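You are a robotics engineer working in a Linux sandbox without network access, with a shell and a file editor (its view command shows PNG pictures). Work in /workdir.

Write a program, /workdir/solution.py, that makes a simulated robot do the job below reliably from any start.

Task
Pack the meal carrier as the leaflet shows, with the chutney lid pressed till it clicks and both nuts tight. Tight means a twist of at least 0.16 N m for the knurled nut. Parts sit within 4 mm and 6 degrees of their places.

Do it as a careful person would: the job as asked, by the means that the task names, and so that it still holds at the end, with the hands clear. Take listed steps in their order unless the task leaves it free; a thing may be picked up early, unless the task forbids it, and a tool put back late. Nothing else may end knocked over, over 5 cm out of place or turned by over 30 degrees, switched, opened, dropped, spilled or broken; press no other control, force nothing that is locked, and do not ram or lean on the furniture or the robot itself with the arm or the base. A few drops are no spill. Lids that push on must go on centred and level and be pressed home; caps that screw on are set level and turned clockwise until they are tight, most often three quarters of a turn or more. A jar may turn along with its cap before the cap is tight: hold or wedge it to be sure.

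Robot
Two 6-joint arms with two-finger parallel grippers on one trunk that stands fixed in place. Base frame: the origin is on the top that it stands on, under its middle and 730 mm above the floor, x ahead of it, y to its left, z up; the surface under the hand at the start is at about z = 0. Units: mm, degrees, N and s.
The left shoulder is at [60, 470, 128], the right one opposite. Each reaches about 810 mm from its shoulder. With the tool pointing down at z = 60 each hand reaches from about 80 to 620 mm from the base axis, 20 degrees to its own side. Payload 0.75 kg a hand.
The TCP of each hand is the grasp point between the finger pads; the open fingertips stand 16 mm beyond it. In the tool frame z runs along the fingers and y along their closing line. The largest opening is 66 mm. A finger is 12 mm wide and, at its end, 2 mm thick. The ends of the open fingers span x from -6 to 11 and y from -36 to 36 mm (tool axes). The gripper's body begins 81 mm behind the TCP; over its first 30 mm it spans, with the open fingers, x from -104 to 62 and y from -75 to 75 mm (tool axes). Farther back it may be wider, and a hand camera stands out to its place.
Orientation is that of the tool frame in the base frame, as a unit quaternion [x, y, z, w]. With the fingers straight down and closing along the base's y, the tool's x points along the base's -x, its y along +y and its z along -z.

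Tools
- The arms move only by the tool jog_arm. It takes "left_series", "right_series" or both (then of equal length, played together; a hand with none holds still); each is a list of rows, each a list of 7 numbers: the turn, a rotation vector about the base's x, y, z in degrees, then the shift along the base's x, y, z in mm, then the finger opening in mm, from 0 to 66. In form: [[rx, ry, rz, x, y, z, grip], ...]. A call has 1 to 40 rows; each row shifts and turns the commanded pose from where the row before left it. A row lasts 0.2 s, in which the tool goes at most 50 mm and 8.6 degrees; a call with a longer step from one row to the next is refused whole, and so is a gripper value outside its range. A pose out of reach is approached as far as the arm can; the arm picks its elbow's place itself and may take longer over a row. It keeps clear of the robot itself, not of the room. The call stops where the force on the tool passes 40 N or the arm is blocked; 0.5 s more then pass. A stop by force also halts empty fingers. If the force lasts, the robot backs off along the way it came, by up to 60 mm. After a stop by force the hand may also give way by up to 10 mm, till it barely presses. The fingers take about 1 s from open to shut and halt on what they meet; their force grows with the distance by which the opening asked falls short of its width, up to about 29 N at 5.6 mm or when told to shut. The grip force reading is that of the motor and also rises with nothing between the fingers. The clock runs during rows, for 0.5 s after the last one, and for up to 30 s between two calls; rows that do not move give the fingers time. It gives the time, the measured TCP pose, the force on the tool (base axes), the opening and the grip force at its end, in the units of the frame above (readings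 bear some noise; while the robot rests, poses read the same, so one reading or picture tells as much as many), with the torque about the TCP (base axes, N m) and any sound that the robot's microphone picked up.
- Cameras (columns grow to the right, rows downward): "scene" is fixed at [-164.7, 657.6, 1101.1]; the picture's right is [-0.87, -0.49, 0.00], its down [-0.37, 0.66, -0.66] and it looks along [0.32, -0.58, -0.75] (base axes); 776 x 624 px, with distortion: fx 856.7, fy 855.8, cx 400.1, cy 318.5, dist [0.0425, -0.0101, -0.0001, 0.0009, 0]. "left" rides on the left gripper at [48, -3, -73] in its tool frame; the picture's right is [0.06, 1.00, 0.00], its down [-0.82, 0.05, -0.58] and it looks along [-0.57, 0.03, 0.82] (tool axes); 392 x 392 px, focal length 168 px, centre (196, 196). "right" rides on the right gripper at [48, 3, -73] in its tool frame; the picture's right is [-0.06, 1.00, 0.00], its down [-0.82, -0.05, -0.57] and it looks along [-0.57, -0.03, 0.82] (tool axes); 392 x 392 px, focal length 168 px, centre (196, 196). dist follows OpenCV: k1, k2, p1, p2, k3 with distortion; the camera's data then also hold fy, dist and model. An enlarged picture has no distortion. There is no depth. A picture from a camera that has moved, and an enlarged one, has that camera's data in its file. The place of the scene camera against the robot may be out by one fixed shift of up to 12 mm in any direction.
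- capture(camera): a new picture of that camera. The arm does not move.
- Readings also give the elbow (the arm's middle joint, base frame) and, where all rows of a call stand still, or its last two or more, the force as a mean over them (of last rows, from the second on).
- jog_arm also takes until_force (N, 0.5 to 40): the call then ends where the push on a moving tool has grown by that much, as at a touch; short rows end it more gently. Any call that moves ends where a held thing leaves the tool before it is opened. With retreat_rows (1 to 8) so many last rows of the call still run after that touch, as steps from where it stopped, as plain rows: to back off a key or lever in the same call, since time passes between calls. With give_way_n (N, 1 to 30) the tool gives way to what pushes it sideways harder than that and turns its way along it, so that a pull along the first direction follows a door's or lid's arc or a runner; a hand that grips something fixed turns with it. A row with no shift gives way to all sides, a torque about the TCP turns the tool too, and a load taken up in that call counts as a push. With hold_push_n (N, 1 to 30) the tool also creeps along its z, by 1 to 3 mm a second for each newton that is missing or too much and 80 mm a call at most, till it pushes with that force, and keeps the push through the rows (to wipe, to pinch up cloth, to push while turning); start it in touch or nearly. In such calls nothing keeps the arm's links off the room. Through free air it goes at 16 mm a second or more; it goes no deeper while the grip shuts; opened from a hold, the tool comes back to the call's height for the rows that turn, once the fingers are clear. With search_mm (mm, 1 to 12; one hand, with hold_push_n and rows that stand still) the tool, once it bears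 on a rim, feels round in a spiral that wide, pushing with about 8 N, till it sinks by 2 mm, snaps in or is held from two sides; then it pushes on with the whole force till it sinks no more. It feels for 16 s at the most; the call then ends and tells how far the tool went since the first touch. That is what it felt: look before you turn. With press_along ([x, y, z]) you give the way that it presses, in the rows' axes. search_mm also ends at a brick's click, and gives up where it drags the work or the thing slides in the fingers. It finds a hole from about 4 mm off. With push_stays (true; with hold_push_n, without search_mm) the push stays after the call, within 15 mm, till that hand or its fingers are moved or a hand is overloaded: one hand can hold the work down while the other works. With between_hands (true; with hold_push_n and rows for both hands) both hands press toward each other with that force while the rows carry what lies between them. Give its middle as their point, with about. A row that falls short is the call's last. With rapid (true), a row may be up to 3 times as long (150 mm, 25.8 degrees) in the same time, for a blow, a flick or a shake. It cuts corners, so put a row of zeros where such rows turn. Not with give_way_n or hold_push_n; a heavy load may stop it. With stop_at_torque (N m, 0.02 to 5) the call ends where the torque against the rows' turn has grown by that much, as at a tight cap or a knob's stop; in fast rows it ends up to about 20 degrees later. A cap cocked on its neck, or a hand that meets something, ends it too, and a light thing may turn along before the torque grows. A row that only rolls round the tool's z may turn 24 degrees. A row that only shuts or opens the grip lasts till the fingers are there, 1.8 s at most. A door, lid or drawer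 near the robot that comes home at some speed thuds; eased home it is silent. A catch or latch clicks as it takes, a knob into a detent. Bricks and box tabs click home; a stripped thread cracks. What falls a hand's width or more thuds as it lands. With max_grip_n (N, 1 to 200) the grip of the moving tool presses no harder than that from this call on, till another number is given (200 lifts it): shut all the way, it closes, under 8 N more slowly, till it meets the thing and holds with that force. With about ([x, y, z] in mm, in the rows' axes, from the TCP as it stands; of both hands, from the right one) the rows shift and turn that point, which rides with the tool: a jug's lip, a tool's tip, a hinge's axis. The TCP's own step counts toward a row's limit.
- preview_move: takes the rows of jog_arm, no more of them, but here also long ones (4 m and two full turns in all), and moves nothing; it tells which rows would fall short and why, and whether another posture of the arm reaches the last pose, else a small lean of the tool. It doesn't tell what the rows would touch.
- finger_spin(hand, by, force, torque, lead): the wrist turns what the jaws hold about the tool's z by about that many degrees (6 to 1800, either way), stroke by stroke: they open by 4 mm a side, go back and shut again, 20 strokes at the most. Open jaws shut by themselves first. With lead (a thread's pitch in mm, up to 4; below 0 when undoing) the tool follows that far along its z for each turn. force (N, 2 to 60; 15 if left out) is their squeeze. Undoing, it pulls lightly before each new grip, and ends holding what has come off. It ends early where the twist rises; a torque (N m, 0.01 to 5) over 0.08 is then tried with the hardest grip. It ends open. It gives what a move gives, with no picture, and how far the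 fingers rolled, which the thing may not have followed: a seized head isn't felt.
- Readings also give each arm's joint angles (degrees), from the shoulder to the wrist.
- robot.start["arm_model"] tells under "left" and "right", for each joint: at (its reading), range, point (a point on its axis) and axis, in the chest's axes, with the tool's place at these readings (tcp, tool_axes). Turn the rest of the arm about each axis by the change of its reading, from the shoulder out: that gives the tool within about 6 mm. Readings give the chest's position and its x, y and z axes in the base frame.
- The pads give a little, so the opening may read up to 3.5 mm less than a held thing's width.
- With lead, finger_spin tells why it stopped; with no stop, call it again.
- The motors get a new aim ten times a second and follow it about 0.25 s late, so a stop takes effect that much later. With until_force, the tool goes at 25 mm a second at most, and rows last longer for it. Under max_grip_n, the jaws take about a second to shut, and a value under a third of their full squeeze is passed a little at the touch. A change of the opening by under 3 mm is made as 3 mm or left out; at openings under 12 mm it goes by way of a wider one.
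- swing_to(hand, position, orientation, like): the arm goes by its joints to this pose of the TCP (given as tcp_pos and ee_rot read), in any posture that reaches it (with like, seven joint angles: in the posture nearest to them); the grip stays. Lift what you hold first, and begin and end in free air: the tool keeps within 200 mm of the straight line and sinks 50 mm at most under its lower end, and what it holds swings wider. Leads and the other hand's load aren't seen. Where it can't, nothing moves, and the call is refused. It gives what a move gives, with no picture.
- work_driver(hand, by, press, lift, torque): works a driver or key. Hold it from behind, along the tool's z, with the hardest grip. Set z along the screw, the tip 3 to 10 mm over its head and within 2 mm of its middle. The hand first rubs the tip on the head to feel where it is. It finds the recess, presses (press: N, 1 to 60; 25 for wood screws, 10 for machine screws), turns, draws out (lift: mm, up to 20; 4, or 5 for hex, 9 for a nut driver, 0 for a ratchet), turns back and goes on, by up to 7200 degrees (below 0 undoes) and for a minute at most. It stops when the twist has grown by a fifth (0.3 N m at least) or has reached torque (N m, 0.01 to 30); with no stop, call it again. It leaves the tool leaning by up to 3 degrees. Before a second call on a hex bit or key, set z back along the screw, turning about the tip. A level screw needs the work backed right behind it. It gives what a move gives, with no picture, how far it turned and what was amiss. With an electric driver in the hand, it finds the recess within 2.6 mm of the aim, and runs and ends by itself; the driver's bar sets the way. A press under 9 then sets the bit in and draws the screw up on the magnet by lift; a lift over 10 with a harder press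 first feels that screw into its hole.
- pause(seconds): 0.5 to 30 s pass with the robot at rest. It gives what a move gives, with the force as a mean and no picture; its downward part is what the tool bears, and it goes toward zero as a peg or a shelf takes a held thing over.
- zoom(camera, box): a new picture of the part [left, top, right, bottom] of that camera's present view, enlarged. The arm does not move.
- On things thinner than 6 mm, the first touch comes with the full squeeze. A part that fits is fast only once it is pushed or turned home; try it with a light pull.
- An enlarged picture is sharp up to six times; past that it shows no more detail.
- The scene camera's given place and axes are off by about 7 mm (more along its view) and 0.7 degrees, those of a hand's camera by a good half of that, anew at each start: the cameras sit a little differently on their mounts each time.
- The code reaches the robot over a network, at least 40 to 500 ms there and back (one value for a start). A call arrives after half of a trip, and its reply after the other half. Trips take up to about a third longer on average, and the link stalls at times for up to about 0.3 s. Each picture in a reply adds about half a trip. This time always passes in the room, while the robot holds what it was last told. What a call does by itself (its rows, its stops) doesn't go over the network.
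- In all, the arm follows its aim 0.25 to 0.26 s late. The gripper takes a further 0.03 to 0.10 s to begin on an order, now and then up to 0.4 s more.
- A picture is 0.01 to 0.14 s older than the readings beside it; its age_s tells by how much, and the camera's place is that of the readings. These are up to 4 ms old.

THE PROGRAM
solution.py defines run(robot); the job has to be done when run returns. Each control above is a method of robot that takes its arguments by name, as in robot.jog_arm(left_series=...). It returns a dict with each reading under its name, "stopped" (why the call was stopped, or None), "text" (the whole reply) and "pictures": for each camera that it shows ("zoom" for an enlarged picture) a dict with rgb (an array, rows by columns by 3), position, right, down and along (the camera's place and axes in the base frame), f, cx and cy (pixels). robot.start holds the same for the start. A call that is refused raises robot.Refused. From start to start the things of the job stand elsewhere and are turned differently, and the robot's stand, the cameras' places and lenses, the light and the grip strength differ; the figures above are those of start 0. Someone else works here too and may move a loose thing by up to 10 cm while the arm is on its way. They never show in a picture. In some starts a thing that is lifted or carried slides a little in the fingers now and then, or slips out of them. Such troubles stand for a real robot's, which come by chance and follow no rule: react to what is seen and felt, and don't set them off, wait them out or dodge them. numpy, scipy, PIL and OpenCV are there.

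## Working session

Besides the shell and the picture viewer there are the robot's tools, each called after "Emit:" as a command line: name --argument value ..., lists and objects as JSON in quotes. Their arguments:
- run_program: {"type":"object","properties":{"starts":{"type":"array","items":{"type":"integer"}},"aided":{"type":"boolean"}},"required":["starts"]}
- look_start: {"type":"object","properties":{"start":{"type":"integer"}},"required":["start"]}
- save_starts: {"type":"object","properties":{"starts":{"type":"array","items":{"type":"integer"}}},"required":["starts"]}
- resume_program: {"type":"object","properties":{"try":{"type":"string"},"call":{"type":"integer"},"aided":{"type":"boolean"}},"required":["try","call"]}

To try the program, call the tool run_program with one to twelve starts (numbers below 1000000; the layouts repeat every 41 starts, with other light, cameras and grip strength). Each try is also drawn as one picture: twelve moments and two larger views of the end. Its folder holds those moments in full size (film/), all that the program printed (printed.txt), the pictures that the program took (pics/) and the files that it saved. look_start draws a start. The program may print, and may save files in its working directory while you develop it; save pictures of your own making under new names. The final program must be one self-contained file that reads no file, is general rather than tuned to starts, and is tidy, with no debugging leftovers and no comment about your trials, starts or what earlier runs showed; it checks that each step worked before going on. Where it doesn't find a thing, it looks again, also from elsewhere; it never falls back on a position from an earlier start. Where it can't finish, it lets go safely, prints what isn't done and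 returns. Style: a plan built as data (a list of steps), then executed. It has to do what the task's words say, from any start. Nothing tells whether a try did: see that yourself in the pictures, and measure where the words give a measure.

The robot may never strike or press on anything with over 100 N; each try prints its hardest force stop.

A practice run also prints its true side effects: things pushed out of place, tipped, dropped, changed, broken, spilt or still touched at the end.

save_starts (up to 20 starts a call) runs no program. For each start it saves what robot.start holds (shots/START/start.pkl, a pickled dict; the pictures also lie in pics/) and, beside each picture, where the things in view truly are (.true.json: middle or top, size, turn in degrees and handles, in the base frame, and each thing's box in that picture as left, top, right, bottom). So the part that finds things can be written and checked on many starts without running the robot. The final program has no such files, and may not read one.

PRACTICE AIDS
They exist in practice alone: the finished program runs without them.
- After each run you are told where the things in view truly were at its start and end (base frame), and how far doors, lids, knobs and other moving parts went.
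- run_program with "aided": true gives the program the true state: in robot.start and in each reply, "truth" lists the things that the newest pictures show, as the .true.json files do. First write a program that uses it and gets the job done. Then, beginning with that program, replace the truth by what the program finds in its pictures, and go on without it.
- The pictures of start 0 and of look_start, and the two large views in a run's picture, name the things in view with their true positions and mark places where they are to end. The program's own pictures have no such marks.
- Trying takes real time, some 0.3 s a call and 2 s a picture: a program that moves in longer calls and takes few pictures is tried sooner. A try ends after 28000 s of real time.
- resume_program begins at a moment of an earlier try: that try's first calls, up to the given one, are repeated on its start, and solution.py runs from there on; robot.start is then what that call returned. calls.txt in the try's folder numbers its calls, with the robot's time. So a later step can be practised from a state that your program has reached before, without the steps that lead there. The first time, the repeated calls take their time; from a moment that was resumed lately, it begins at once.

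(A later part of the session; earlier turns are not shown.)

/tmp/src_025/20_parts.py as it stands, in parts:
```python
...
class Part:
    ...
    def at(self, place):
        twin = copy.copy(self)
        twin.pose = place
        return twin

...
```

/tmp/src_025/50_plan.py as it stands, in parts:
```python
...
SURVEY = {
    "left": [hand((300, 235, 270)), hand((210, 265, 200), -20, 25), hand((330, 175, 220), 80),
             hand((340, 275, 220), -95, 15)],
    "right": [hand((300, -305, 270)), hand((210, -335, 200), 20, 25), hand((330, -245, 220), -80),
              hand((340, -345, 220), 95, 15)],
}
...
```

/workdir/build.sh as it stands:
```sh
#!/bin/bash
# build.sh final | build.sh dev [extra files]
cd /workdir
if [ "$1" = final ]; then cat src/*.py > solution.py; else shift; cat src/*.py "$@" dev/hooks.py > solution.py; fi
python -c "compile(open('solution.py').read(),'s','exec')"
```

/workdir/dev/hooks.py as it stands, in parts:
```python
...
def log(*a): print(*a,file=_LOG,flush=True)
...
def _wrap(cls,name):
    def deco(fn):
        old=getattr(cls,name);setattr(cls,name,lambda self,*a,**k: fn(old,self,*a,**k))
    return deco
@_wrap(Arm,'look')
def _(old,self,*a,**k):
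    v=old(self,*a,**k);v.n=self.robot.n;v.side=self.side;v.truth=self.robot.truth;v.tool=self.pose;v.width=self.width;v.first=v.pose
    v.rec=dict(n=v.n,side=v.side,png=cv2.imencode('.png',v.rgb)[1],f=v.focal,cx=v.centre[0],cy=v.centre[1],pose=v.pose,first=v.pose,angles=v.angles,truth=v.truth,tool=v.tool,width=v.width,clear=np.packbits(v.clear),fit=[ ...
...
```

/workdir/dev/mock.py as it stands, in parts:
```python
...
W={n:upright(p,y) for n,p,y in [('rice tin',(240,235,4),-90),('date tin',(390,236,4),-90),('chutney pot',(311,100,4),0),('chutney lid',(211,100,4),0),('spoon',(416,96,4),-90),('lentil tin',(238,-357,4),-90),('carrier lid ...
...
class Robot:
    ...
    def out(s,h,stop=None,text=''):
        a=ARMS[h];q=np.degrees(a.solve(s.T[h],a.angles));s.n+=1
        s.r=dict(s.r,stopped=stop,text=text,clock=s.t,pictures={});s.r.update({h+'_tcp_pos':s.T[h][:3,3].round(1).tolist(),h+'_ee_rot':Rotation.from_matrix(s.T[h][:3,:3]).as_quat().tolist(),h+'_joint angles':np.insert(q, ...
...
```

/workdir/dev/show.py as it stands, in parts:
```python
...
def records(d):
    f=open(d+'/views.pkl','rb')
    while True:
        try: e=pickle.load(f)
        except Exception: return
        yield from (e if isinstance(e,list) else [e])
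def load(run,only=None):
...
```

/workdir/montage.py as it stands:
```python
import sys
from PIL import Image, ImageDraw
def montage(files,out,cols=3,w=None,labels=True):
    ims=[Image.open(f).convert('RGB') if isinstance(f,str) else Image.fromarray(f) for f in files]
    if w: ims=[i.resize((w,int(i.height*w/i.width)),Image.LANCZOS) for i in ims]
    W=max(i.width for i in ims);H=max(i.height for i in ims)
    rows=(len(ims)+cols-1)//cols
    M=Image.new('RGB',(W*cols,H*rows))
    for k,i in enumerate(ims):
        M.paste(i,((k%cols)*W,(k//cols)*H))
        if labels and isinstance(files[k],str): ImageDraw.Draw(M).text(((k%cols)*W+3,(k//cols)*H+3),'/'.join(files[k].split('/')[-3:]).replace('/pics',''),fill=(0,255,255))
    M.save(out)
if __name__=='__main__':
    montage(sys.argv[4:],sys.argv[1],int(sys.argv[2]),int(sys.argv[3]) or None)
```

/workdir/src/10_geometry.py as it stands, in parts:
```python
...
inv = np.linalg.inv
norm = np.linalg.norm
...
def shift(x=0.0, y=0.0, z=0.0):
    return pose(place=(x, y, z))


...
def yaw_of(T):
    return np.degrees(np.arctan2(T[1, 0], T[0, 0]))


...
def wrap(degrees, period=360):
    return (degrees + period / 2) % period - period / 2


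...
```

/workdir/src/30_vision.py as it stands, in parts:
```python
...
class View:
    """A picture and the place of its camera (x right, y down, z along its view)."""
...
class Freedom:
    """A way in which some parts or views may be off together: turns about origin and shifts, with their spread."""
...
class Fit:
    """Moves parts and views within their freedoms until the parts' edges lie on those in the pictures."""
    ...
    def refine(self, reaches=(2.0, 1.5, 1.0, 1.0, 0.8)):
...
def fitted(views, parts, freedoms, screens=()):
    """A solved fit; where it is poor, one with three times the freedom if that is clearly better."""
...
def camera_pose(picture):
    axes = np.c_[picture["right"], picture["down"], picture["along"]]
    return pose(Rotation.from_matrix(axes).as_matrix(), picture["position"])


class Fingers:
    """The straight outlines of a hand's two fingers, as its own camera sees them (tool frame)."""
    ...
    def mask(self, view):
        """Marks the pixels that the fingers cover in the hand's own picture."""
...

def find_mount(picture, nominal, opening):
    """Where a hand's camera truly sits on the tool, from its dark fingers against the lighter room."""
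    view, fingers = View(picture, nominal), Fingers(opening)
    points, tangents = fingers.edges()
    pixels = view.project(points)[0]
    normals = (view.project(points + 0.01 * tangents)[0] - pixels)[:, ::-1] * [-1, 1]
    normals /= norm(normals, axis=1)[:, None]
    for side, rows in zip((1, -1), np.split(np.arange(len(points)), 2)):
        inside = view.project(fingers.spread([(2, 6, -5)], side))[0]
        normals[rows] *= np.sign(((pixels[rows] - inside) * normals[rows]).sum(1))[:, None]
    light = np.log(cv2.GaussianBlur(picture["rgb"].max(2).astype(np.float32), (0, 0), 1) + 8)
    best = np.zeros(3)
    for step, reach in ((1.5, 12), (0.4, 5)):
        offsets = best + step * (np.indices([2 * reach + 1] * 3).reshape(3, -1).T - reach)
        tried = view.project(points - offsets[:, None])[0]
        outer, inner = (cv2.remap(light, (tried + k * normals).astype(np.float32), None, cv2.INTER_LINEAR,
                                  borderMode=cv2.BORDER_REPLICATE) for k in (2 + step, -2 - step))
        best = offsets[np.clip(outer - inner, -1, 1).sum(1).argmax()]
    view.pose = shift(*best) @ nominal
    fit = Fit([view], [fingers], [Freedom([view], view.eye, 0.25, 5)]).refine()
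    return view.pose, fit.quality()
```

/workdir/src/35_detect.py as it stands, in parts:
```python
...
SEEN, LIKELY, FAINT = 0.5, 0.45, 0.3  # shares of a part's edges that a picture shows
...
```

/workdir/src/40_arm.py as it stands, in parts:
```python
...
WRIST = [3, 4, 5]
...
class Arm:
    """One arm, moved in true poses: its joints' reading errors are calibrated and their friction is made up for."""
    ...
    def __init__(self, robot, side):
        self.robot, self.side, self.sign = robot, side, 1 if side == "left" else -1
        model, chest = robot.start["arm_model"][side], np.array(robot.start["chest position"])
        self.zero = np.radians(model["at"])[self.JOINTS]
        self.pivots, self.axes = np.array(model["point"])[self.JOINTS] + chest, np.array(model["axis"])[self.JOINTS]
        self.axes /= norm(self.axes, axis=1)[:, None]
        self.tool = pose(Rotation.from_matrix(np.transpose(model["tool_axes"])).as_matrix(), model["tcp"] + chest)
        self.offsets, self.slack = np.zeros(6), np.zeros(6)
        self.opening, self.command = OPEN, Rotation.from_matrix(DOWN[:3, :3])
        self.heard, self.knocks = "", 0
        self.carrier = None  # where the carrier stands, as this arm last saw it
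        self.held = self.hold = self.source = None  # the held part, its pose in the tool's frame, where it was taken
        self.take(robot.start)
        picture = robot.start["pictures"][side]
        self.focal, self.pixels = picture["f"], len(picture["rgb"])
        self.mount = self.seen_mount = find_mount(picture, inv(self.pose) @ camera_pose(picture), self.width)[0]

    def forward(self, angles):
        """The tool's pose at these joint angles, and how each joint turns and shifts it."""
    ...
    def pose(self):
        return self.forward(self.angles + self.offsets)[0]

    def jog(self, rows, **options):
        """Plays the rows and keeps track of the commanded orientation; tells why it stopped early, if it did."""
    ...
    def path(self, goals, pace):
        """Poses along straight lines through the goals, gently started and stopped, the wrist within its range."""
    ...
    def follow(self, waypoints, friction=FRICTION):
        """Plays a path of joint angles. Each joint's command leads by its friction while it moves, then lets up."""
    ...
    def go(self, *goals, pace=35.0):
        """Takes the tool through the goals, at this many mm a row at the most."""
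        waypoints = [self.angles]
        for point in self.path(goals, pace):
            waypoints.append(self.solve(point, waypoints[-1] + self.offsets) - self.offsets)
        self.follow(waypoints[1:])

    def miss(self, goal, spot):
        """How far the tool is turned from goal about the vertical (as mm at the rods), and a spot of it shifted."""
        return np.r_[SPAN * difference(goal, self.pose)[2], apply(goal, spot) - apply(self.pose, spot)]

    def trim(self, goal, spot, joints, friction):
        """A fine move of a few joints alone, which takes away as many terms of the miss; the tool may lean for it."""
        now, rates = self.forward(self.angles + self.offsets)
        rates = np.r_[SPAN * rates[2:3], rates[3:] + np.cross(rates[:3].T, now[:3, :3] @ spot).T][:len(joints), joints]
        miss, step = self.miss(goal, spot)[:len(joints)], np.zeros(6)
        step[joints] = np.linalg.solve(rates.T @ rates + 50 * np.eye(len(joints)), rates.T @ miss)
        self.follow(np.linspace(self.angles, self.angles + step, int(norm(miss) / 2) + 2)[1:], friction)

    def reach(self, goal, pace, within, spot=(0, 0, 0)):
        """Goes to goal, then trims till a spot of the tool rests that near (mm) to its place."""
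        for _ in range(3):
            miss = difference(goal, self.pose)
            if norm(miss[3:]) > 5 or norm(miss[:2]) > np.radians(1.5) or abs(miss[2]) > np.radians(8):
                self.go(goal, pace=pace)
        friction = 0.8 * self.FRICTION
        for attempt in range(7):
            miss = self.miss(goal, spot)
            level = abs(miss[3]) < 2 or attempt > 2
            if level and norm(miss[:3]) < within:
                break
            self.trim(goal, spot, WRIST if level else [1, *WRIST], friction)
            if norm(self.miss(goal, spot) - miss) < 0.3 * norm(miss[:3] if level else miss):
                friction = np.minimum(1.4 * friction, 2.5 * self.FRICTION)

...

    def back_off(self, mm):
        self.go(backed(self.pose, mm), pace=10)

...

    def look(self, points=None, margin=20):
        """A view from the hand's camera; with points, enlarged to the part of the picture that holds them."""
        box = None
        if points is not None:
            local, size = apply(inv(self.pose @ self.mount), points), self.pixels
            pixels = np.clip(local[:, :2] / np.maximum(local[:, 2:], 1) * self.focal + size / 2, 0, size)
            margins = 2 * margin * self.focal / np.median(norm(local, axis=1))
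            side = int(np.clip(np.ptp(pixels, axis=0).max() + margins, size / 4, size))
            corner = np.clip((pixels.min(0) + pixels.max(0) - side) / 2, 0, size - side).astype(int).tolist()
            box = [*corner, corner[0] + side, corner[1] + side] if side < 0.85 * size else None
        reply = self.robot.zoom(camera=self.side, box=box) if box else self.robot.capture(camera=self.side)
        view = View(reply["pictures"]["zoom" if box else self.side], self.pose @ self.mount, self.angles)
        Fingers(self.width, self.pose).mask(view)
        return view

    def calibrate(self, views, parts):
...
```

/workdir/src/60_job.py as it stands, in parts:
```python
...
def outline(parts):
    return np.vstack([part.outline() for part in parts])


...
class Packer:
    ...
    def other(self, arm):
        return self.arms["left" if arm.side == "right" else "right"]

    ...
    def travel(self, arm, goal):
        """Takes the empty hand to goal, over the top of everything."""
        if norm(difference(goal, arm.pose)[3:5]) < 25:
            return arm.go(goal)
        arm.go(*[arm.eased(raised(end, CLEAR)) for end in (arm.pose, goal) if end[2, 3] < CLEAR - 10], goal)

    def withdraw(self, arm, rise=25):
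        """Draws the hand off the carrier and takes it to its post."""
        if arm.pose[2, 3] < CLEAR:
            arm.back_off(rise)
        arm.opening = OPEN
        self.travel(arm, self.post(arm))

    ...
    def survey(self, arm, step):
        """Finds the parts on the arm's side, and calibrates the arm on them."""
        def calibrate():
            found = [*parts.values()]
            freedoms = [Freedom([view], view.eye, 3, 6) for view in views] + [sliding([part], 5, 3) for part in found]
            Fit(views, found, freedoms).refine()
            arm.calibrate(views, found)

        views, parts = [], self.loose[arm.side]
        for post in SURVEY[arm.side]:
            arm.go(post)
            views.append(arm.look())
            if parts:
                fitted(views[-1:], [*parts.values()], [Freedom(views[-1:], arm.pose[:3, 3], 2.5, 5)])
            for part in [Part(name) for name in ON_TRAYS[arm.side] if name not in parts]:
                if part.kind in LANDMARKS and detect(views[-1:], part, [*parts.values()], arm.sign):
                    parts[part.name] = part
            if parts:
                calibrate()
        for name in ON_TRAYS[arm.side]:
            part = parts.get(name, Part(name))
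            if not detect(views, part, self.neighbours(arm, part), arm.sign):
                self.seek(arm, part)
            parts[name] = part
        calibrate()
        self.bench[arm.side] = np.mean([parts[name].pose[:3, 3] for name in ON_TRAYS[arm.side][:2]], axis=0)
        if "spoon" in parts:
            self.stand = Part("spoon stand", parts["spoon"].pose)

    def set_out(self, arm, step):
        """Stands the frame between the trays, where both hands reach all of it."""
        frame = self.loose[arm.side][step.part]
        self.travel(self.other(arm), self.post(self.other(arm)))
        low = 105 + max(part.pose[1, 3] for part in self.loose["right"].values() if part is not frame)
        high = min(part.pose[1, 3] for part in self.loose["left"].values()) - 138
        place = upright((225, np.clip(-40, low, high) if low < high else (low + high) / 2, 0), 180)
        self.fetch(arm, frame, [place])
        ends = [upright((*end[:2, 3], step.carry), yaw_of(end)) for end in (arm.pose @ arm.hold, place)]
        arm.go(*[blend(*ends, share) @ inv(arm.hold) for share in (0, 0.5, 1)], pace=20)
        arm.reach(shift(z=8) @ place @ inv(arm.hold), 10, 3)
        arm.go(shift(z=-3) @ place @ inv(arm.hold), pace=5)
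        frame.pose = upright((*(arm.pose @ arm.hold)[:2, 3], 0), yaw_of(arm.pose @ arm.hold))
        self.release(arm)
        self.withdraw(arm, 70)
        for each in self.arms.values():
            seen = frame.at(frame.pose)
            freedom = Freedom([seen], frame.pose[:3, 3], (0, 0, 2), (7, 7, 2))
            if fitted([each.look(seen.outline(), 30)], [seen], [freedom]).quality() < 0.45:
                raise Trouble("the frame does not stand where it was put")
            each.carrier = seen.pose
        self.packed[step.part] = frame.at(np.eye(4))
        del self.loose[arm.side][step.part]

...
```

View /tmp/m2.png

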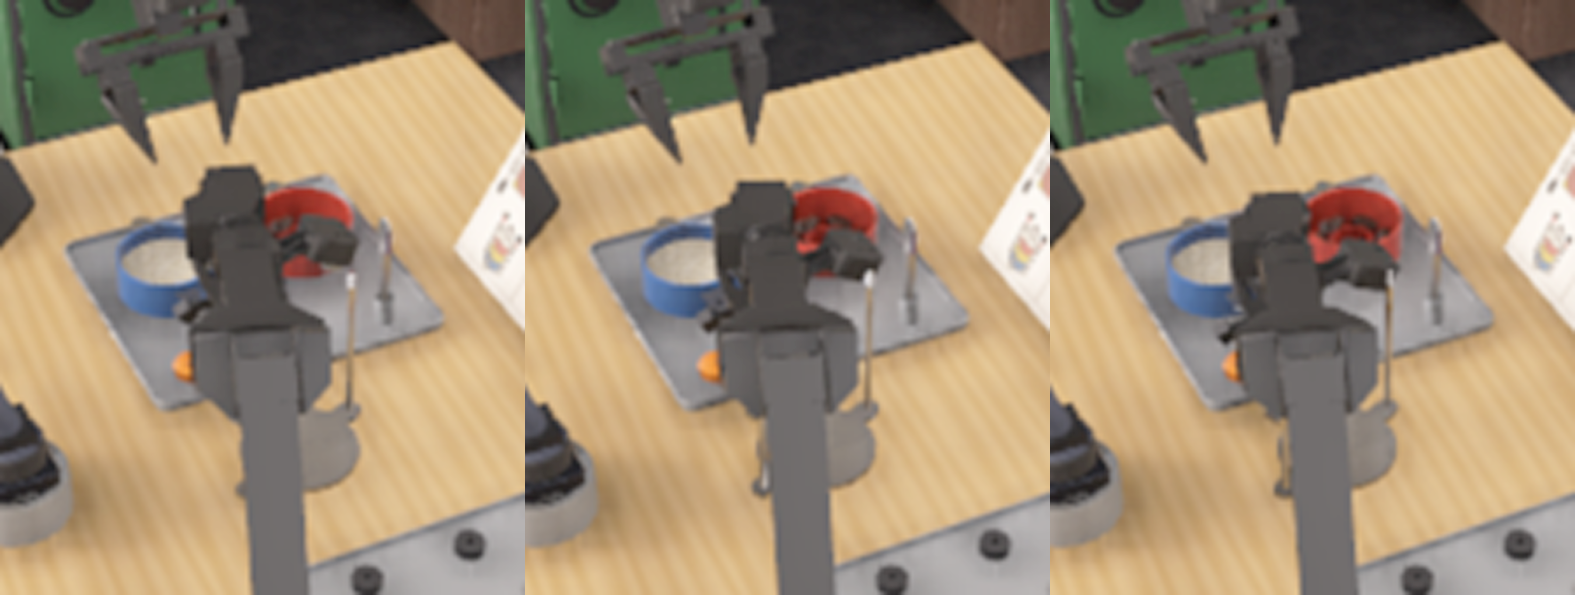

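```bash
cd /workdir; sed -n '/STEP 12/,/STEP 13/p' runs/025_start44/log.txt | grep "^ #.*jog" | cut -c1-170 | tail -28; sed -n '/STEP 8/,/STEP 9/p' runs/025_start44/log.txt | grep "^ #.*jog" | cut -c1-200; grep -l "pau" runs/*/log.txt | head -3
```

```text
 #383 t=693 jog r 7 {'max_grip_n': 12, 'stop_at_torque': 0.15} [310.3, -43.3, 171.5] F [0.3, 0.7, 0.8] w 26.6 10.4   [-0.11, 0.18, 0.0]
 #384 t=695 jog r 7 {'max_grip_n': 200} [310.5, -43.0, 171.6] F [1.0, 1.7, 0.7] w 36.6 0.0   [-0.06, 0.03, -0.02]
 #385 t=697 jog r 7 {'max_grip_n': 12, 'stop_at_torque': 0.15} [310.6, -43.4, 171.4] F [-2.4, -4.3, 0.6] w 26.8 9.6   [0.12, 0.0, 0.04]
 #386 t=700 jog r 7 {'max_grip_n': 200} [310.5, -42.8, 171.5] F [-0.5, 0.1, -0.9] w 35.8 0.0   [0.01, -0.02, -0.02]
 #387 t=702 jog r 7 {'max_grip_n': 12, 'stop_at_torque': 0.15} [310.4, -43.4, 172.3] F [-0.8, -1.4, 0.1] w 26.8 10.0   [0.0, 0.15, 0.06]
 #388 t=704 jog r 7 {'max_grip_n': 200} [310.4, -43.1, 172.4] F [1.5, 0.9, 1.4] w 35.8 0.0   [-0.04, 0.03, -0.03]
 #391 t=707 jog r 3  [310.1, -43.6, 172.4] F [-1.6, -2.5, -1.1] w 35.8 0.0   
 #392 t=709 jog r 7 {'max_grip_n': 12, 'stop_at_torque': 0.15} [309.9, -42.7, 171.9] F [0.1, 0.4, 0.6] w 26.6 9.8   [0.09, 0.16, 0.03]
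 #393 t=712 jog r 7 {'max_grip_n': 200} [309.8, -43.5, 173.5] F [-2.6, -5.4, -1.7] w 35.8 0.0   [0.15, -0.02, -0.01]
 #396 t=714 jog r 4  [310.2, -42.5, 167.0] F [0.4, 1.3, 0.2] w 35.8 0.1   
 #397 t=716 jog r 4  [310.6, -43.0, 167.3] F [1.9, 2.4, 1.2] w 35.8 0.0   
 #398 t=717 jog r 4  [311.1, -43.8, 170.0] F [2.0, 3.5, 1.4] w 35.8 0.1   
 #399 t=724 jog r 21 {'max_grip_n': 12, 'stop_at_torque': 0.08} [310.6, -43.3, 169.6] F [0.9, 1.9, 0.4] w 26.6 9.7   [-0.01, 0.13, 0.07]
 #400 t=726 jog r 7 {'max_grip_n': 200} [310.0, -44.0, 170.0] F [-2.2, -3.4, -2.1] w 35.8 0.1   [0.13, -0.02, 0.0]
 #401 t=730 jog r 21 {'max_grip_n': 12, 'stop_at_torque': 0.08} [309.3, -43.1, 170.1] F [-2.3, -3.9, 0.1] w 26.8 10.4 STOP stopped in row 13 (right hand): the torque grew
 #402 t=732 jog r 4 {'max_grip_n': 200} [308.7, -44.0, 173.0] F [-2.6, -5.5, -0.9] w 36.7 0.0   [0.01, -0.04, 0.01]
 #405 t=735 jog r 5  [311.4, -40.3, 164.1] F [3.0, 4.4, 2.2] w 36.6 0.1   
 #406 t=736 jog r 4  [311.6, -40.9, 169.6] F [1.9, 3.7, 0.8] w 36.7 0.1   
 #407 t=738 jog r 2 {'max_grip_n': 200} [311.5, -41.4, 169.6] F [-2.1, -4.9, -0.6] w 26.3 26.9   [0.14, -0.1, 0.01]
 #408 t=738 jog r 2  [311.8, -41.4, 169.7] F [0.1, -0.4, 0.0] w 26.3 26.8   
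 #409 t=740 jog r 2  [311.8, -41.4, 169.7] F [0.4, -0.3, -0.8] w 26.3 26.9   
 #410 t=740 jog r 2  [311.8, -41.4, 169.7] F [-0.4, -0.7, 0.6] w 26.3 27.0   
 #411 t=742 jog r 2  [311.9, -41.4, 169.7] F [0.8, 0.0, 3.8] w 26.3 27.3   
 #412 t=742 jog r 2  [311.9, -41.4, 169.7] F [-2.8, -4.1, -0.6] w 26.3 26.5   
 #413 t=743 jog r 2  [311.9, -41.4, 169.7] F [-1.8, -4.0, 0.1] w 26.3 27.2   
 #414 t=744 jog r 2 {'max_grip_n': 200} [312.1, -41.4, 169.8] F [-1.0, -1.9, -0.7] w 36.2 0.0   [-0.01, 0.06, 0.01]
 #415 t=746 jog r 6  [312.1, -39.7, 192.2] F [-1.8, -3.0, -2.5] w 36.2 0.0   
 #416 t=751 jog r 21  [233.2, -207.1, 269.5] F [-0.7, 0.0, 0.7] w 66.0 0.1   
 #229 t=426 jog r 34  [235.7, -40.1, 156.4] F [-1.0, -2.4, -1.2] w 0.0 20.0   
 #232 t=429 jog r 5  [236.2, -39.5, 142.6] F [-0.3, 2.4, 4.3] w 0.0 20.8   
 #233 t=431 jog r 4  [235.6, -40.9, 142.7] F [-0.6, -0.7, 0.5] w 0.0 20.1   
 #234 t=432 jog r 3  [234.8, -41.6, 142.7] F [-1.3, -3.8, -1.7] w 0.0 20.4   
 #235 t=434 jog r 10 {'hold_push_n': 15} [236.1, -38.7, 142.2] F [-0.1, 0.5, 15.7] w 0.0 20.9   [-0.13, 0.03, -0.03]
 #236 t=436 jog r 6  [235.8, -40.7, 156.2] F [0.3, -0.1, 1.2] w 0.0 21.0   
 #237 t=444 jog r 34  [232.9, -206.3, 255.3] F [-0.1, 0.1, 0.4] w 66.0 0.0   
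```

```bash
cd /workdir; python - <<'E'
def sub(f,pairs):
    s=open(f).read()
    for a,b in pairs:
        assert s.count(a)==1,(f,a,s.count(a));s=s.replace(a,b)
    open(f,'w').write(s)
sub('src/30_vision.py',[
('''def find_mount(picture, nominal, opening):
    """Where a hand's camera truly sits on the tool, from its dark fingers against the lighter room."""
    view, fingers = View(picture, nominal), Fingers(opening)
''','''def find_mount(pictures, nominal, opening):
    """Where a hand's camera truly sits on the tool, from its dark fingers against the mean of several backgrounds."""
    mean = np.mean([np.float32(picture["rgb"]) ** 2.2 for picture in pictures], axis=0) ** (1 / 2.2)
    view, fingers = View({**pictures[0], "rgb": mean}, nominal), Fingers(opening)
'''),
('picture["rgb"].max(2).astype(np.float32), (0, 0), 1)','mean.max(2), (0, 0), 1)'),
('''    fit = Fit([view], [fingers], [Freedom([view], view.eye, 0.25, 5)]).refine()
    return view.pose, fit.quality()
''','''    Fit([view], [fingers], [Freedom([view], view.eye, 0.25, 5)]).refine()
    return view.pose
''')])
sub('src/40_arm.py',[
('self.mount = self.seen_mount = find_mount(picture, inv(self.pose) @ camera_pose(picture), self.width)[0]','self.mount = self.seen_mount = inv(self.pose) @ camera_pose(picture)'),
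('''        self.follow(np.linspace(self.angles, self.angles + step, int(norm(miss) / 2) + 2)[1:], friction)
''','''        self.follow(np.linspace(self.angles, self.angles + step, int(norm(miss) / 2) + 2)[1:], friction)
        return step
'''),
('''            self.trim(goal, spot, WRIST if level else [1, *WRIST], friction)
            if norm(self.miss(goal, spot) - miss) < 0.3 * norm(miss[:3] if level else miss):
''','''            step = self.trim(goal, spot, WRIST if level else [1, *WRIST], friction)
            if norm(self.miss(goal, spot) - miss) < 0.3 * norm(miss[:3] if level else miss):
                if level and norm(miss[:3]) > 4:  # too much for friction: something is in the way
                    return self.follow([self.angles - step])
'''),
('''    def back_off(self, mm):
''','''    def touch_down(self, height):
        """Sets what the hand holds on the table, which is expected when the tool is at this height."""
        for _ in range(2):
            gap = self.pose[2, 3] - height
            if gap > 3:
                self.jog([np.r_[0, 0, 0, -2.5 * Z]] * min(int(gap / 2.5) + 5, 40), until_force=12)

    def back_off(self, mm):
'''),
('''    def look(self, points=None, margin=20):
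''','''    def picture(self, box=None):
        reply = self.robot.zoom(camera=self.side, box=box) if box else self.robot.capture(camera=self.side)
        return reply["pictures"]["zoom" if box else self.side]

    def view(self, picture, angles):
        """The view in a picture that the hand's camera took at these joint angles."""
        tool = self.forward(angles + self.offsets)[0]
        view = View(picture, tool @ self.mount, angles)
        Fingers(self.width, tool).mask(view)
        return view

    def look(self, points=None, margin=20):
'''),
('''        reply = self.robot.zoom(camera=self.side, box=box) if box else self.robot.capture(camera=self.side)
        view = View(reply["pictures"]["zoom" if box else self.side], self.pose @ self.mount, self.angles)
        Fingers(self.width, self.pose).mask(view)
        return view
''','''        return self.view(self.picture(box), self.angles)
''')])
sub('src/60_job.py',[
('''        views, parts = [], self.loose[arm.side]
        for post in SURVEY[arm.side]:
            arm.go(post)
            views.append(arm.look())
''','''        shots, views, parts = [], [], self.loose[arm.side]
        for post in SURVEY[arm.side]:
            arm.go(post)
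            shots.append((arm.picture(), arm.angles))
        arm.mount = arm.seen_mount = find_mount([picture for picture, _ in shots], arm.seen_mount, arm.width)
        for picture, angles in shots:
            views.append(arm.view(picture, angles))
'''),
('''        frame = self.loose[arm.side][step.part]
        self.travel(self.other(arm), self.post(self.other(arm)))
''','''        frame, other = self.loose[arm.side][step.part], self.other(arm)
        self.travel(other, SURVEY[other.side][0])
'''),
('''        arm.reach(shift(z=8) @ place @ inv(arm.hold), 10, 3)
        arm.go(shift(z=-3) @ place @ inv(arm.hold), pace=5)
''','''        arm.go(ends[1] @ inv(arm.hold), pace=10)
        arm.touch_down((place @ inv(arm.hold))[2, 3])
'''),
('''        self.withdraw(arm, 70)
        for each in self.arms.values():
            seen = frame.at(frame.pose)
            freedom = Freedom([seen], frame.pose[:3, 3], (0, 0, 2), (7, 7, 2))
            if fitted([each.look(seen.outline(), 30)], [seen], [freedom]).quality() < 0.45:
                raise''','''        self.withdraw(arm, 70)
        self.travel(other, self.post(other))
        for each in (arm, other):
            seen = frame.at(frame.pose)
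            freedom = Freedom([seen], frame.pose[:3, 3], (0, 0, 2), (7, 7, 2))
            quality = fitted([each.look(seen.outline(), 30)], [seen], [freedom]).quality()
            if quality < LIKELY or abs(wrap(yaw_of(seen.pose) - yaw_of(place))) > 12:
                raise''')])
sub('dev/hooks.py',[('''@_wrap(Arm,'look')
def _(old,self,*a,**k):
    v=old(self,*a,**k);v.n=self.robot.n;v.side=self.side;v.truth=self.robot.truth;v.tool=self.pose;''','''@_wrap(Arm,'picture')
def _(old,self,*a,**k):
    p=dict(old(self,*a,**k));p['n']=self.robot.n;p['truth']=self.robot.truth;return p
_find_mount=find_mount
def find_mount(*a):
    m=_find_mount(*a);log('mount',m[:3,3]);return m
@_wrap(Arm,'view')
def _(old,self,p,angles):
    v=old(self,p,angles);v.n=p['n'];v.side=self.side;v.truth=p['truth'];v.tool=v.pose@inv(self.mount);''')])
E
cat > /tmp/mt.py <<'E'
import sys,json;sys.path.insert(0,'/workdir/dev')
from show import *
import itertools
D=[]
for d in sorted(glob.glob('/workdir/runs/0*_start*')):
    if d[-14:].split('/')[-1][:3] not in('017','018','025'): continue
    S=pickle.load(open(d+'/states.pkl','rb'))[2]['arms']
    R=list(itertools.islice(records(d),14))
    for h,sg in(('left',1),('right',-1)):
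        P=[dict(rgb=cv2.imdecode(e['png'],-1),f=e['f'],cx=e['cx'],cy=e['cy']) for e in R if e['side']==h][:4]
        nom=pose(S[h]['seen_mount'][:3,:3],(48,-3*sg,-73))
        m=find_mount(P,nom,66)[:3,3];each=np.array([find_mount([p],nom,66)[:3,3] for p in P])
        D.append(m-np.median(each,0))
        print(d.split('/')[-1],h[0],'mean',m,'-start',m-S[h]['seen_mount'][:3,3],'-median',D[-1],'worst single %.1f'%abs(each-m).max())
D=np.array(D);print(D.mean(0),D.std(0))
E
OMP_NUM_THREADS=1 python /tmp/mt.py
```

```text
017_start1 l mean [ 50.74  -3.61 -75.71] -start [ 0.11 -0.12 -1.08] -median [ 0.01 -0.04  0.09] worst single 0.2
017_start1 r mean [ 48.26  -1.12 -71.33] -start [ 0.17  0.18 -0.67] -median [0.02 0.01 0.04] worst single 0.1
017_start10 l mean [ 48.01  -3.31 -78.27] -start [ 0.4  -0.2  -1.24] -median [ 0.01 -0.01  0.06] worst single 0.2
017_start10 r mean [ 49.96   3.62 -75.53] -start [ 0.38  0.26 -1.52] -median [ 0.01  0.02 -0.01] worst single 0.2
017_start11 l mean [ 52.55  -6.1  -74.15] -start [ 0.14 -0.1  -0.29] -median [0.01 0.01 0.03] worst single 0.1
017_start11 r mean [ 42.74   2.57 -65.2 ] -start [ 0.07  0.16 -0.02] -median [ 0.01 -0.    0.02] worst single 0.1
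017_start12 l mean [ 50.83  -4.97 -73.03] -start [ 0.04 -0.21 -0.03] -median [ 0.01 -0.    0.02] worst single 0.0
017_start12 r mean [ 44.53   0.33 -70.89] -start [ 0.45  0.2  -1.6 ] -median [ 0.03  0.04 -0.  ] worst single 0.1
017_start2 l mean [ 46.36  -4.37 -72.73] -start [ 0.35 -0.08 -1.12] -median [ 0.03 -0.02  0.06] worst single 0.1
017_start2 r mean [ 38.52   5.36 -60.54] -start [ 0.18  0.18 -0.65] -median [-0.01 -0.    0.07] worst single 0.1
017_start4 l mean [ 45.83  -4.65 -71.92] -start [ 0.31 -0.23 -0.41] -median [ 0.05 -0.05  0.01] worst single 10.7
017_start4 r mean [ 46.2    4.78 -72.88] -start [ 0.39  0.23 -0.95] -median [ 0.01 -0.02  0.03] worst single 0.1
017_start5 l mean [ 43.77  -2.47 -71.29] -start [ 0.22 -0.16 -0.32] -median [ 0.01 -0.    0.03] worst single 0.1
017_start5 r mean [ 45.53   5.12 -71.62] -start [ 0.28  0.07 -0.81] -median [ 0.01  0.04 -0.03] worst single 0.1
017_start7 l mean [ 46.02  -5.36 -70.76] -start [ 0.45 -0.21 -0.57] -median [-0.01 -0.04  0.1 ] worst single 0.1
017_start7 r mean [ 50.14   2.12 -71.54] -start [-0.01  0.22 -0.25] -median [-0.01  0.04  0.01] worst single 0.2
017_start8 l mean [ 43.85  -0.77 -74.09] -start [ 0.42 -0.04 -0.82] -median [ 0.   -0.01  0.04] worst single 0.1
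017_start8 r mean [ 46.03   5.01 -76.04] -start [ 0.31  0.04 -0.99] -median [0.03 0.   0.01] worst single 0.1
018_start0 l mean [ 43.52  -1.81 -73.94] -start [0.21 0.1  0.12] -median [ 0.03 -0.    0.05] worst single 0.1
018_start0 r mean [ 44.67   0.67 -63.84] -start [-0.09  0.12 -0.05] -median [-0.    0.02 -0.  ] worst single 0.1
018_start13 l mean [ 53.8   -7.   -79.02] -start [-0.09 -0.04 -0.03] -median [-0.02  0.01  0.06] worst single 0.1
018_start13 r mean [ 51.13  -0.18 -69.33] -start [-0.03  0.18 -0.02] -median [0.01 0.03 0.03] worst single 0.1
018_start14 l mean [ 46.04  -3.1  -78.59] -start [ 0.17 -0.03  0.19] -median [-0.    0.01  0.01] worst single 0.2
018_start14 r mean [ 51.84   5.5  -68.32] -start [-0.07  0.02 -0.1 ] -median [-0.   -0.02  0.03] worst single 0.2
018_start15 l mean [ 39.56  -4.98 -66.41] -start [0.11 0.05 0.13] -median [0.02 0.   0.05] worst single 0.1
018_start15 r mean [ 50.11   3.99 -76.48] -start [0.05 0.06 0.04] -median [0.01 0.02 0.04] worst single 0.1
018_start16 l mean [ 43.58  -3.39 -71.65] -start [ 0.12 -0.04 -0.1 ] -median [-0.    0.01  0.02] worst single 0.1
018_start16 r mean [ 55.2    5.05 -78.84] -start [ 0.1   0.26 -0.1 ] -median [0.03 0.05 0.  ] worst single 0.1
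018_start17 l mean [ 46.83  -3.32 -74.58] -start [ 0.11 -0.09  0.  ] -median [-0.01  0.    0.03] worst single 0.1
018_start17 r mean [ 52.8    1.05 -77.59] -start [ 0.01 -0.05 -0.2 ] -median [-0.   -0.    0.05] worst single 0.1
018_start18 l mean [ 44.53  -2.36 -70.28] -start [0.07 0.   0.04] -median [0.05 0.05 0.02] worst single 0.1
018_start18 r mean [ 48.88   2.97 -76.12] -start [0.1  0.14 0.04] -median [0.04 0.02 0.01] worst single 0.1
018_start19 l mean [ 49.75  -1.99 -76.41] -start [ 0.18 -0.1   0.25] -median [ 0.01 -0.01  0.09] worst single 0.2
018_start19 r mean [ 52.23   6.07 -74.37] -start [0.09 0.15 0.06] -median [0.01 0.02 0.08] worst single 0.2
018_start3 l mean [ 45.15  -5.53 -70.02] -start [ 0.11 -0.16  0.11] -median [-0.02 -0.05  0.06] worst single 0.1
018_start3 r mean [ 56.62   1.25 -77.26] -start [-0.06  0.21 -0.12] -median [0.02 0.01 0.05] worst single 0.1
018_start6 l mean [ 42.76  -3.44 -68.61] -start [ 0.09 -0.3   0.05] -median [-0.01 -0.02  0.04] worst single 0.1
018_start6 r mean [ 49.74   5.54 -76.45] -start [0.09 0.14 0.05] -median [0.01 0.   0.04] worst single 0.1
025_start41 l mean [ 48.32  -3.05 -68.02] -start [ 0.01 -0.01  0.03] -median [ 0.02 -0.02  0.03] worst single 0.1
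025_start41 r mean [ 42.66   7.31 -68.77] -start [0.19 0.03 0.05] -median [0.04 0.01 0.03] worst single 0.1
025_start42 l mean [ 44.47  -0.89 -72.32] -start [ 0.17 -0.05  0.03] -median [0.01 0.   0.04] worst single 0.1
025_start42 r mean [ 45.82   5.67 -68.36] -start [ 0.05  0.16 -0.2 ] -median [-0.01  0.03  0.04] worst single 0.1
025_start43 l mean [ 49.68  -6.37 -75.19] -start [ 0.08 -0.1  -0.01] -median [-0.02 -0.01  0.02] worst single 0.3
025_start43 r mean [ 47.51  -2.28 -75.31] -start [ 0.33  0.18 -0.11] -median [0.03 0.   0.02] worst single 0.2
025_start44 l mean [ 47.36  -1.1  -72.77] -start [ 0.02 -0.02  0.13] -median [ 0.   -0.    0.02] worst single 0.1
025_start44 r mean [ 49.29   2.33 -72.95] -start [0.18 0.16 0.03] -median [ 0.01 -0.    0.04] worst single 0.2
025_start45 l mean [ 47.58  -3.53 -71.02] -start [ 0.03 -0.24  0.39] -median [ 0.   -0.04  0.09] worst single 0.2
025_start45 r mean [ 47.01   2.54 -68.54] -start [0.07 0.13 0.02] -median [0.01 0.02 0.03] worst single 0.1
025_start46 l mean [ 43.06  -3.65 -68.27] -start [-7.61 -7.01 19.75] -median [0.   0.   0.01] worst single 0.1
025_start46 r mean [ 42.24   1.6  -66.06] -start [ 0.26 -0.01  0.11] -median [ 0.   -0.03  0.01] worst single 0.1
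025_start47 l mean [ 43.07  -3.06 -73.75] -start [ 0.14 -0.14 -0.1 ] -median [-0.   -0.    0.03] worst single 0.1
025_start47 r mean [ 44.49   1.93 -76.41] -start [ 0.18  0.17 -0.12] -median [ 0.01 -0.02  0.02] worst single 0.1
025_start48 l mean [ 49.57  -5.72 -75.82] -start [-0.   -0.07  0.02] -median [-0.03 -0.    0.11] worst single 0.2
025_start48 r mean [ 48.92   2.28 -69.64] -start [-0.    0.2   0.04] -median [-0.01  0.03  0.02] worst single 0.2
025_start49 l mean [ 46.49  -4.61 -73.23] -start [ 0.   -0.14  0.08] -median [-0.   -0.02  0.02] worst single 0.1
025_start49 r mean [ 46.71   1.48 -64.81] -start [ 0.01 -0.06  0.  ] -median [-0.   -0.01  0.03] worst single 0.1
025_start50 l mean [ 50.42  -2.28 -73.63] -start [ 0.07  0.14 -0.06] -median [-0.02 -0.03  0.04] worst single 11.6
025_start50 r mean [ 45.67   0.48 -71.79] -start [ 0.16  0.26 -0.11] -median [0.01 0.05 0.08] worst single 0.2
[0.01 0.   0.04] [0.02 0.02 0.03]
```

```bash
cd /workdir; python - <<'E'
import sys,json;sys.path.insert(0,'/workdir/dev')
from lib import *
D=[]
for i in range(20):
    s=pickle.load(open(f'shots/{i}/start.pkl','rb'))
    class R: start=s
    for h in('left','right'):
        a=Arm(R,h);m=find_mount([s['pictures'][h]],a.mount,66);D.append(np.r_[a.mount[:3,3],m[:3,3]-a.mount[:3,3]])
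D=np.array(D);print(D[::2].mean(0),D[1::2].mean(0),D[::2].std(0),abs(D[:,3:]).max(0))
E
for s in 42 43 44 45 47 48 49 50; do echo "== $s: $(grep -c TROUBLE runs/025_start$s/log.txt) troubles; snap $(grep -c snap runs/025_start$s/log.txt); watches/step: $(awk '/=== STEP/{if(n)printf "%s:%d ",k,c;k=$3;c=0;n=1}/^watch/{c++}END{printf "%s:%d",k,c}' runs/025_start$s/log.txt)"; echo "   torques: $(awk '/=== STEP/{printf "| "}/^torque/{printf "%s ",$2}' runs/025_start$s/log.txt | tr -s '| ' | sed 's/\(| \)\+/| /g')"; echo "   max |F|: $(grep -o "F \[[^]]*\]" runs/025_start$s/log.txt | tr -d 'F[],' | awk '{f=sqrt($1*$1+$2*$2+$3*$3);print int(f)}' | sort -n | tail -5 | tr '\n' ' ')  locate False: $(grep -c '^locate.*False' runs/025_start$s/log.txt)"; done
```

```text
[ 47.8   -3.1  -72.28  -1.4   -0.47  -1.1 ] [ 47.54   2.96 -73.     1.07  -0.09   0.52] [0.75 0.82 0.23 3.47 1.91 3.18] [ 9.78  3.61 12.53]
== 42: 1 troubles; snap 1; watches/step: 0:0 1:0 2:0 3:8 4:0 4:9 5:6 6:6 7:5 8:2 9:6 10:6 11:5 12:8 13:5 14:7 15:6
   torques: | 0.153 0.153 0.197 0.217 0.240 0.320 | 0.130 0.190 0.203 0.213 0.240 0.270 | 
   max |F|: 6 6 7 7 17   locate False: 0
== 43: 0 troubles; snap 1; watches/step: 0:0 1:0 2:0 3:9 4:7 5:9 6:6 7:5 8:2 9:6 10:6 11:5 12:7 13:5 14:8 15:6
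   torques: | 0.160 0.190 0.240 0.230 0.300 | 0.127 0.097 0.153 0.177 0.213 0.253 | 
   max |F|: 9 9 12 13 16   locate False: 0
== 44: 0 troubles; snap 1; watches/step: 0:0 1:0 2:0 3:8 4:7 5:7 6:6 7:5 8:2 9:6 10:6 11:5 12:8 13:5 14:8 15:6
   torques: | 0.207 0.273 | 0.230 0.270 | 
   max |F|: 7 7 8 8 15   locate False: 0
== 45: 0 troubles; snap 1; watches/step: 0:0 1:0 2:0 3:8 4:7 5:6 6:6 7:5 8:2 9:7 10:6 11:5 12:7 13:5 14:7 15:6
   torques: | 0.143 0.170 0.210 0.237 0.267 | 0.170 0.203 0.217 0.230 0.323 | 
   max |F|: 8 8 9 9 16   locate False: 0
== 47: 0 troubles; snap 1; watches/step: 0:0 1:0 2:0 3:9 4:8 5:10 6:6 7:5 8:2 9:6 10:6 11:5 12:8 13:5 14:8 15:7
   torques: | 0.173 0.213 0.243 0.270 | 0.150 0.203 0.197 0.263 | 
   max |F|: 10 11 13 16 16   locate False: 0
== 48: 0 troubles; snap 1; watches/step: 0:0 1:0 2:0 3:9 4:8 5:7 6:6 7:5 8:2 9:6 10:7 11:5 12:7 13:5 14:8 15:6
   torques: | 0.137 0.173 0.210 0.227 0.257 | 0.130 0.143 0.207 0.227 0.230 0.283 | 
   max |F|: 8 8 8 9 16   locate False: 0
== 49: 0 troubles; snap 1; watches/step: 0:0 1:0 2:0 3:8 4:8 5:8 6:6 7:5 8:2 9:6 10:7 11:5 12:8 13:5 14:8 15:6
   torques: | 0.180 0.217 0.243 0.247 0.303 | 0.163 0.233 0.237 0.287 | 
   max |F|: 9 9 9 9 17   locate False: 0
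== 50: 0 troubles; snap 1; watches/step: 0:0 1:0 2:0 3:9 4:8 5:7 6:6 7:6 8:2 9:8 10:6 11:5 12:8 13:5 14:7 15:6
   torques: | 0.040 0.110 0.163 0.197 0.250 0.253 | 0.157 0.163 0.217 0.290 | 
   max |F|: 7 7 7 8 16   locate False: 0
```

```bash
cd /workdir; ./build.sh final; awk 'length>120{print FILENAME": "FNR": "length}' solution.py; ./build.sh dev; grep -n "find_mount\|\.look\|picture" dev/mock.py | head; OMP_NUM_THREADS=1 python dev/mock.py 2>&1 | tail -5 | cut -c1-400
```

```text
1:# smoke test of the control flow: ideal kinematics, no pictures
19:        s.r=dict(s.r,stopped=stop,text=text,clock=s.t,pictures={});s.r.update({h+'_tcp_pos':s.T[h][:3,3].round(1).tolist(),h+'_ee_rot':Rotation.from_matrix(s.T[h][:3,:3]).as_quat().tolist(),h+'_joint angles':np.insert(q,2,0).tolist(),h+'_ft_torque':[0,0,s.tq]});return s.r
60:Arm.look=lambda s,*a:V(s);Arm.calibrate=lambda *a:None;Fingers.mask=lambda *a:None
                  ~~~~~~~~~~~^^
  File "/workdir/src/40_arm.py", line 241, in picture
    reply = self.robot.zoom(camera=self.side, box=box) if box else self.robot.capture(camera=self.side)
                                                                   ^^^^^^^^^^^^^^^^^^
AttributeError: 'Robot' object has no attribute 'capture'
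```

```bash
cd /workdir; sed -i '60s/.*/Arm.picture=lambda s,*a:None;Arm.view=lambda s,*a:V(s);find_mount=lambda p,m,w:m;Arm.look=lambda s,*a:V(s);Arm.calibrate=lambda *a:None;Fingers.mask=lambda *a:None/' dev/mock.py; sed -n 1,58p dev/mock.py | cut -c1-260 | head -60; OMP_NUM_THREADS=1 python dev/mock.py 2>&1 | tail -5 | cut -c1-400
```

```text
# smoke test of the control flow: ideal kinematics, no pictures
import sys,pickle,os,glob,json
os.makedirs('/tmp/mock',exist_ok=True);os.chdir('/tmp/mock')
G={}
for f in sorted(glob.glob('/workdir/src/*.py')): exec(compile(open(f).read(),f,'exec'),G)
globals().update(G)
START=pickle.load(open('/workdir/shots/0/start.pkl','rb'))
FAULTS=set(sys.argv[1:])
W={n:upright(p,y) for n,p,y in [('rice tin',(240,235,4),-90),('date tin',(390,236,4),-90),('chutney pot',(311,100,4),0),('chutney lid',(211,100,4),0),('spoon',(416,96,4),-90),('lentil tin',(238,-357,4),-90),('carrier lid',(372,-356,4),-90),('handle',(466,-341,
SEAT={s.part:s.seat for s in PLAN[::-1] if s.action=='put on'}
K={n:Part(n).kind for n in W};LIE={f:[n for n in W if K[n]==FALLS[f].kind][0] for f in FAULTS if f in FALLS};FAULTS|=set(LIE.values());LIE={n:f for f,n in LIE.items()}
class Robot:
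    class Refused(Exception): pass
    def __init__(s):
        s.start=START;s.r=dict(START,stopped=None,text='');s.t=0;s.held={};s.n=0;s.tq=0
        s.T={h:pose(Rotation.from_quat(START[h+'_ee_rot']).as_matrix(),START[h+'_tcp_pos']) for h in('left','right')}
    def out(s,h,stop=None,text=''):
        a=ARMS[h];q=np.degrees(a.solve(s.T[h],a.angles));s.n+=1
        s.r=dict(s.r,stopped=stop,text=text,clock=s.t,pictures={});s.r.update({h+'_tcp_pos':s.T[h][:3,3].round(1).tolist(),h+'_ee_rot':Rotation.from_matrix(s.T[h][:3,:3]).as_quat().tolist(),h+'_joint angles':np.insert(q,2,0).tolist(),h+'_ft_torque':[0,0,s.tq]}
    def swing_to(s,hand,position,orientation,like): json.dumps([position,orientation,like]);return s.out(hand)
    def jog_arm(s,left_series=None,right_series=None,**o):
        json.dumps([left_series,right_series,o]);h='left' if left_series else 'right';rows=left_series or right_series;assert 1<=len(rows)<=40
        for r in rows:
            assert norm(r[3:6])<=50 and norm(r[:3])<=24 and 0<=r[6]<=66,r;s.t+=.2
            if r[6]==0 and h not in s.held:
                c=[n for n in W if min(norm((W[n]@turn(Z,d)@g)[:3,3]-s.T[h][:3,3]) for g in HANDLING[K[n]].grips+leaning(HANDLING[K[n]].grips)+[SLANTED]*(K[n]=='lying spoon') for d in HANDLING[K[n]].turns)<6]
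                if c and K[c[0]]=='lying spoon' and tilt_of(s.T[h])<170: W['spoon']=W['spoon']@FALLS['lying spoon'].pose;K['spoon']='spoon'
                if c: s.held[h]=c[0],inv(s.T[h])@W[c[0]]
            if r[6]>0 and h in s.held:
                n,_=s.held.pop(h);s.tq=0
                if K[n] in FALLS and tilt_of(W[n])<30 and n!='spoon': print('relocated',K[n],W[n][:3,3])
                elif K[n] in FALLS:
                    print('released',K[n],'tilt',tilt_of(W[n]@FALLS[K[n]].pose),'low',Part(n,W[n],K[n]).outline()[:,2].min(),'gripper low',apply(s.T[h],gripper_points(46))[:,2].min(),'strain',ARMS[h].strain(s.T[h]))
                    K[n]=K[n][9:]+' on edge' if 'upturned' in K[n] else K[n] if n=='spoon' else FALLS[K[n]].kind;W[n]=upright((*W[n][:2,3],4),yaw_of(W[n]))
                elif n in SEAT and W[n][2,3]>W['frame'][2,3]+SEAT[n][2]-5 and 'nut' not in n or 'nut' in n and W[n][2,3]>155.5 and n not in THREAD: W[n][2,3]=SEAT[n][2];THREAD.add(n)
            s.r[h+'_gripper_width']=HANDLING[K[s.held[h][0]]].width if h in s.held else r[6]
            s.T[h]=twist(np.r_[np.radians(r[:3]),r[3:6]],s.T[h][:3,3])@s.T[h]
            a=ARMS[h];q=np.degrees(a.solve(s.T[h],np.radians(QS[h][-1]) if QS[h] else a.angles))
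            if QS[h] and abs(q-QS[h][-1])[:5].max()>MAXSTEP[0]: MAXSTEP[:]=abs(q-QS[h][-1])[:5].max().round(),h,s.n,q.round()
            QS[h].append(q)
            if h in s.held:
                n,H=s.held[h]
                if 'nut' in n and n in THREAD:
                    W[n][2,3]+=r[2]/360;s.tq=max(0,(152.3-W[n][2,3])*3.6)
                    if s.tq>o.get('stop_at_torque',9): return s.out(h,'torque')
                else: W[n]=s.T[h]@H
                if n in FAULTS and W[n][2,3]>22: FAULTS.discard(n);K[n]=LIE.get(n,K[n]);W[n]=upright(eval(os.environ['AT']) if 'AT' in os.environ else W[n][:3,3],yaw_of(W[n])+YAW*(n in LIE));s.held.pop(h);W[n][2,3]=4*(n!='frame');s.r[h+'_gripper_width']=0;retu
        return s.out(h,None,'heard: snap' if 'hold_push_n' in o else '')
QS={'left':[],'right':[]};MAXSTEP=[0];YAW=float(os.environ.get('YAW',0));THREAD=set();ARMS={}
_i=Arm.__init__
def init(s,r,side): _i(s,r,side);ARMS[side]=s
Arm.__init__=init
class V:
    def __init__(s,a): s.pose=a.pose@a.mount;s.eye=s.pose[:3,3];s.base=s.pose
class F:
    def __init__(s,*a): pass
    def refine(s): return s
    solve=refine
                                 ~~~~~~~~~~^^^^^^^^^^^^^^^^^^^^^^^^^^^^^^^^^^^^^^^^^^^^^^^^^^^^^^^^^^^^^^
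  File "/workdir/src/30_vision.py", line 296, in find_mount
    mean = np.mean([np.float32(picture["rgb"]) ** 2.2 for picture in pictures], axis=0) ** (1 / 2.2)
                               ~~~~~~~^^^^^^^
TypeError: 'NoneType' object is not subscriptable
```

```bash
cd /workdir; python - <<'E'
s=open('dev/mock.py').read()
s=s.replace("find_mount=lambda p,m,w:m;","G['find_mount']=lambda p,m,w:m;")
s=s.replace("                else: W[n]=s.T[h]@H\n","                else: W[n]=s.T[h]@H\n                if 'until_force' in o and W[n][2,3]<0.5: return s.out(h,'touch')\n")
open('dev/mock.py','w').write(s)
E
for f in "" frame "lying spoon"; do OMP_NUM_THREADS=1 python dev/mock.py "$f" 2>&1 | tail -5 | cut -c1-200; done; ./build.sh dev; rm -rf /tmp/src_026; cp -r src /tmp/src_026
```

```text
put on chutney lid: the chutney lid does not sit in its place
The meal carrier is packed.
calls 315 time 563
rice tin [-0.  -0.1  5. ]; date tin [ 0.1  0.  89. ]; chutney pot [-0.1  0.  93. ]; chutney lid [ -0.6  -1.3 115. ]; spoon [  0. -72.   5.]; lentil tin [ 0. -0. 47.]; carrier lid [-0.00e+00 -1.00e-01 
joint extremes [  27.  -33.   37.  -26.   49. -110.] [ 78.  36. 129.  28. 108. 128.] [  14.  -46.   46.  -17.   48. -111.] [ 78.  40. 136.  33. 104. 138.] max step [np.float64(10.0), 'left', 0, array(
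put on chutney lid: the chutney lid does not sit in its place
The meal carrier is packed.
calls 354 time 617
rice tin [-0.   0.1  5. ]; date tin [ 0.1  0.  89. ]; chutney pot [-0.1  0.  93. ]; chutney lid [ -0.5  -1.4 115. ]; spoon [  0. -72.   5.]; lentil tin [ 0.  -0.1 47. ]; carrier lid [1.00e-01 0.00e+00
joint extremes [  27.  -33.   37.  -26.   49. -110.] [ 78.  36. 129.  28. 108. 128.] [  14.  -46.   38.  -17.   48. -111.] [ 78.  40. 136.  33. 107. 138.] max step [np.float64(10.0), 'left', 0, array(
released lying spoon tilt 90.0004471898493 low 5.0022439103833305 gripper low 4.807996862354592 strain 0.6641330244982564
The meal carrier is packed.
calls 341 time 617
rice tin [-0.  -0.1  5. ]; date tin [ 0.1  0.  89. ]; chutney pot [-0.1  0.  93. ]; chutney lid [ -0.6  -1.3 115. ]; spoon [  0.  -71.9   5. ]; lentil tin [ 0. -0. 47.]; carrier lid [-0.00e+00 -1.00e-
joint extremes [  14.  -33.   33.  -26.   24. -114.] [ 78.  47. 137.  93. 108. 128.] [  14.  -46.   46.  -17.   48. -111.] [ 78.  40. 136.  33. 104. 138.] max step [np.float64(11.0), 'left', 340, arra
```

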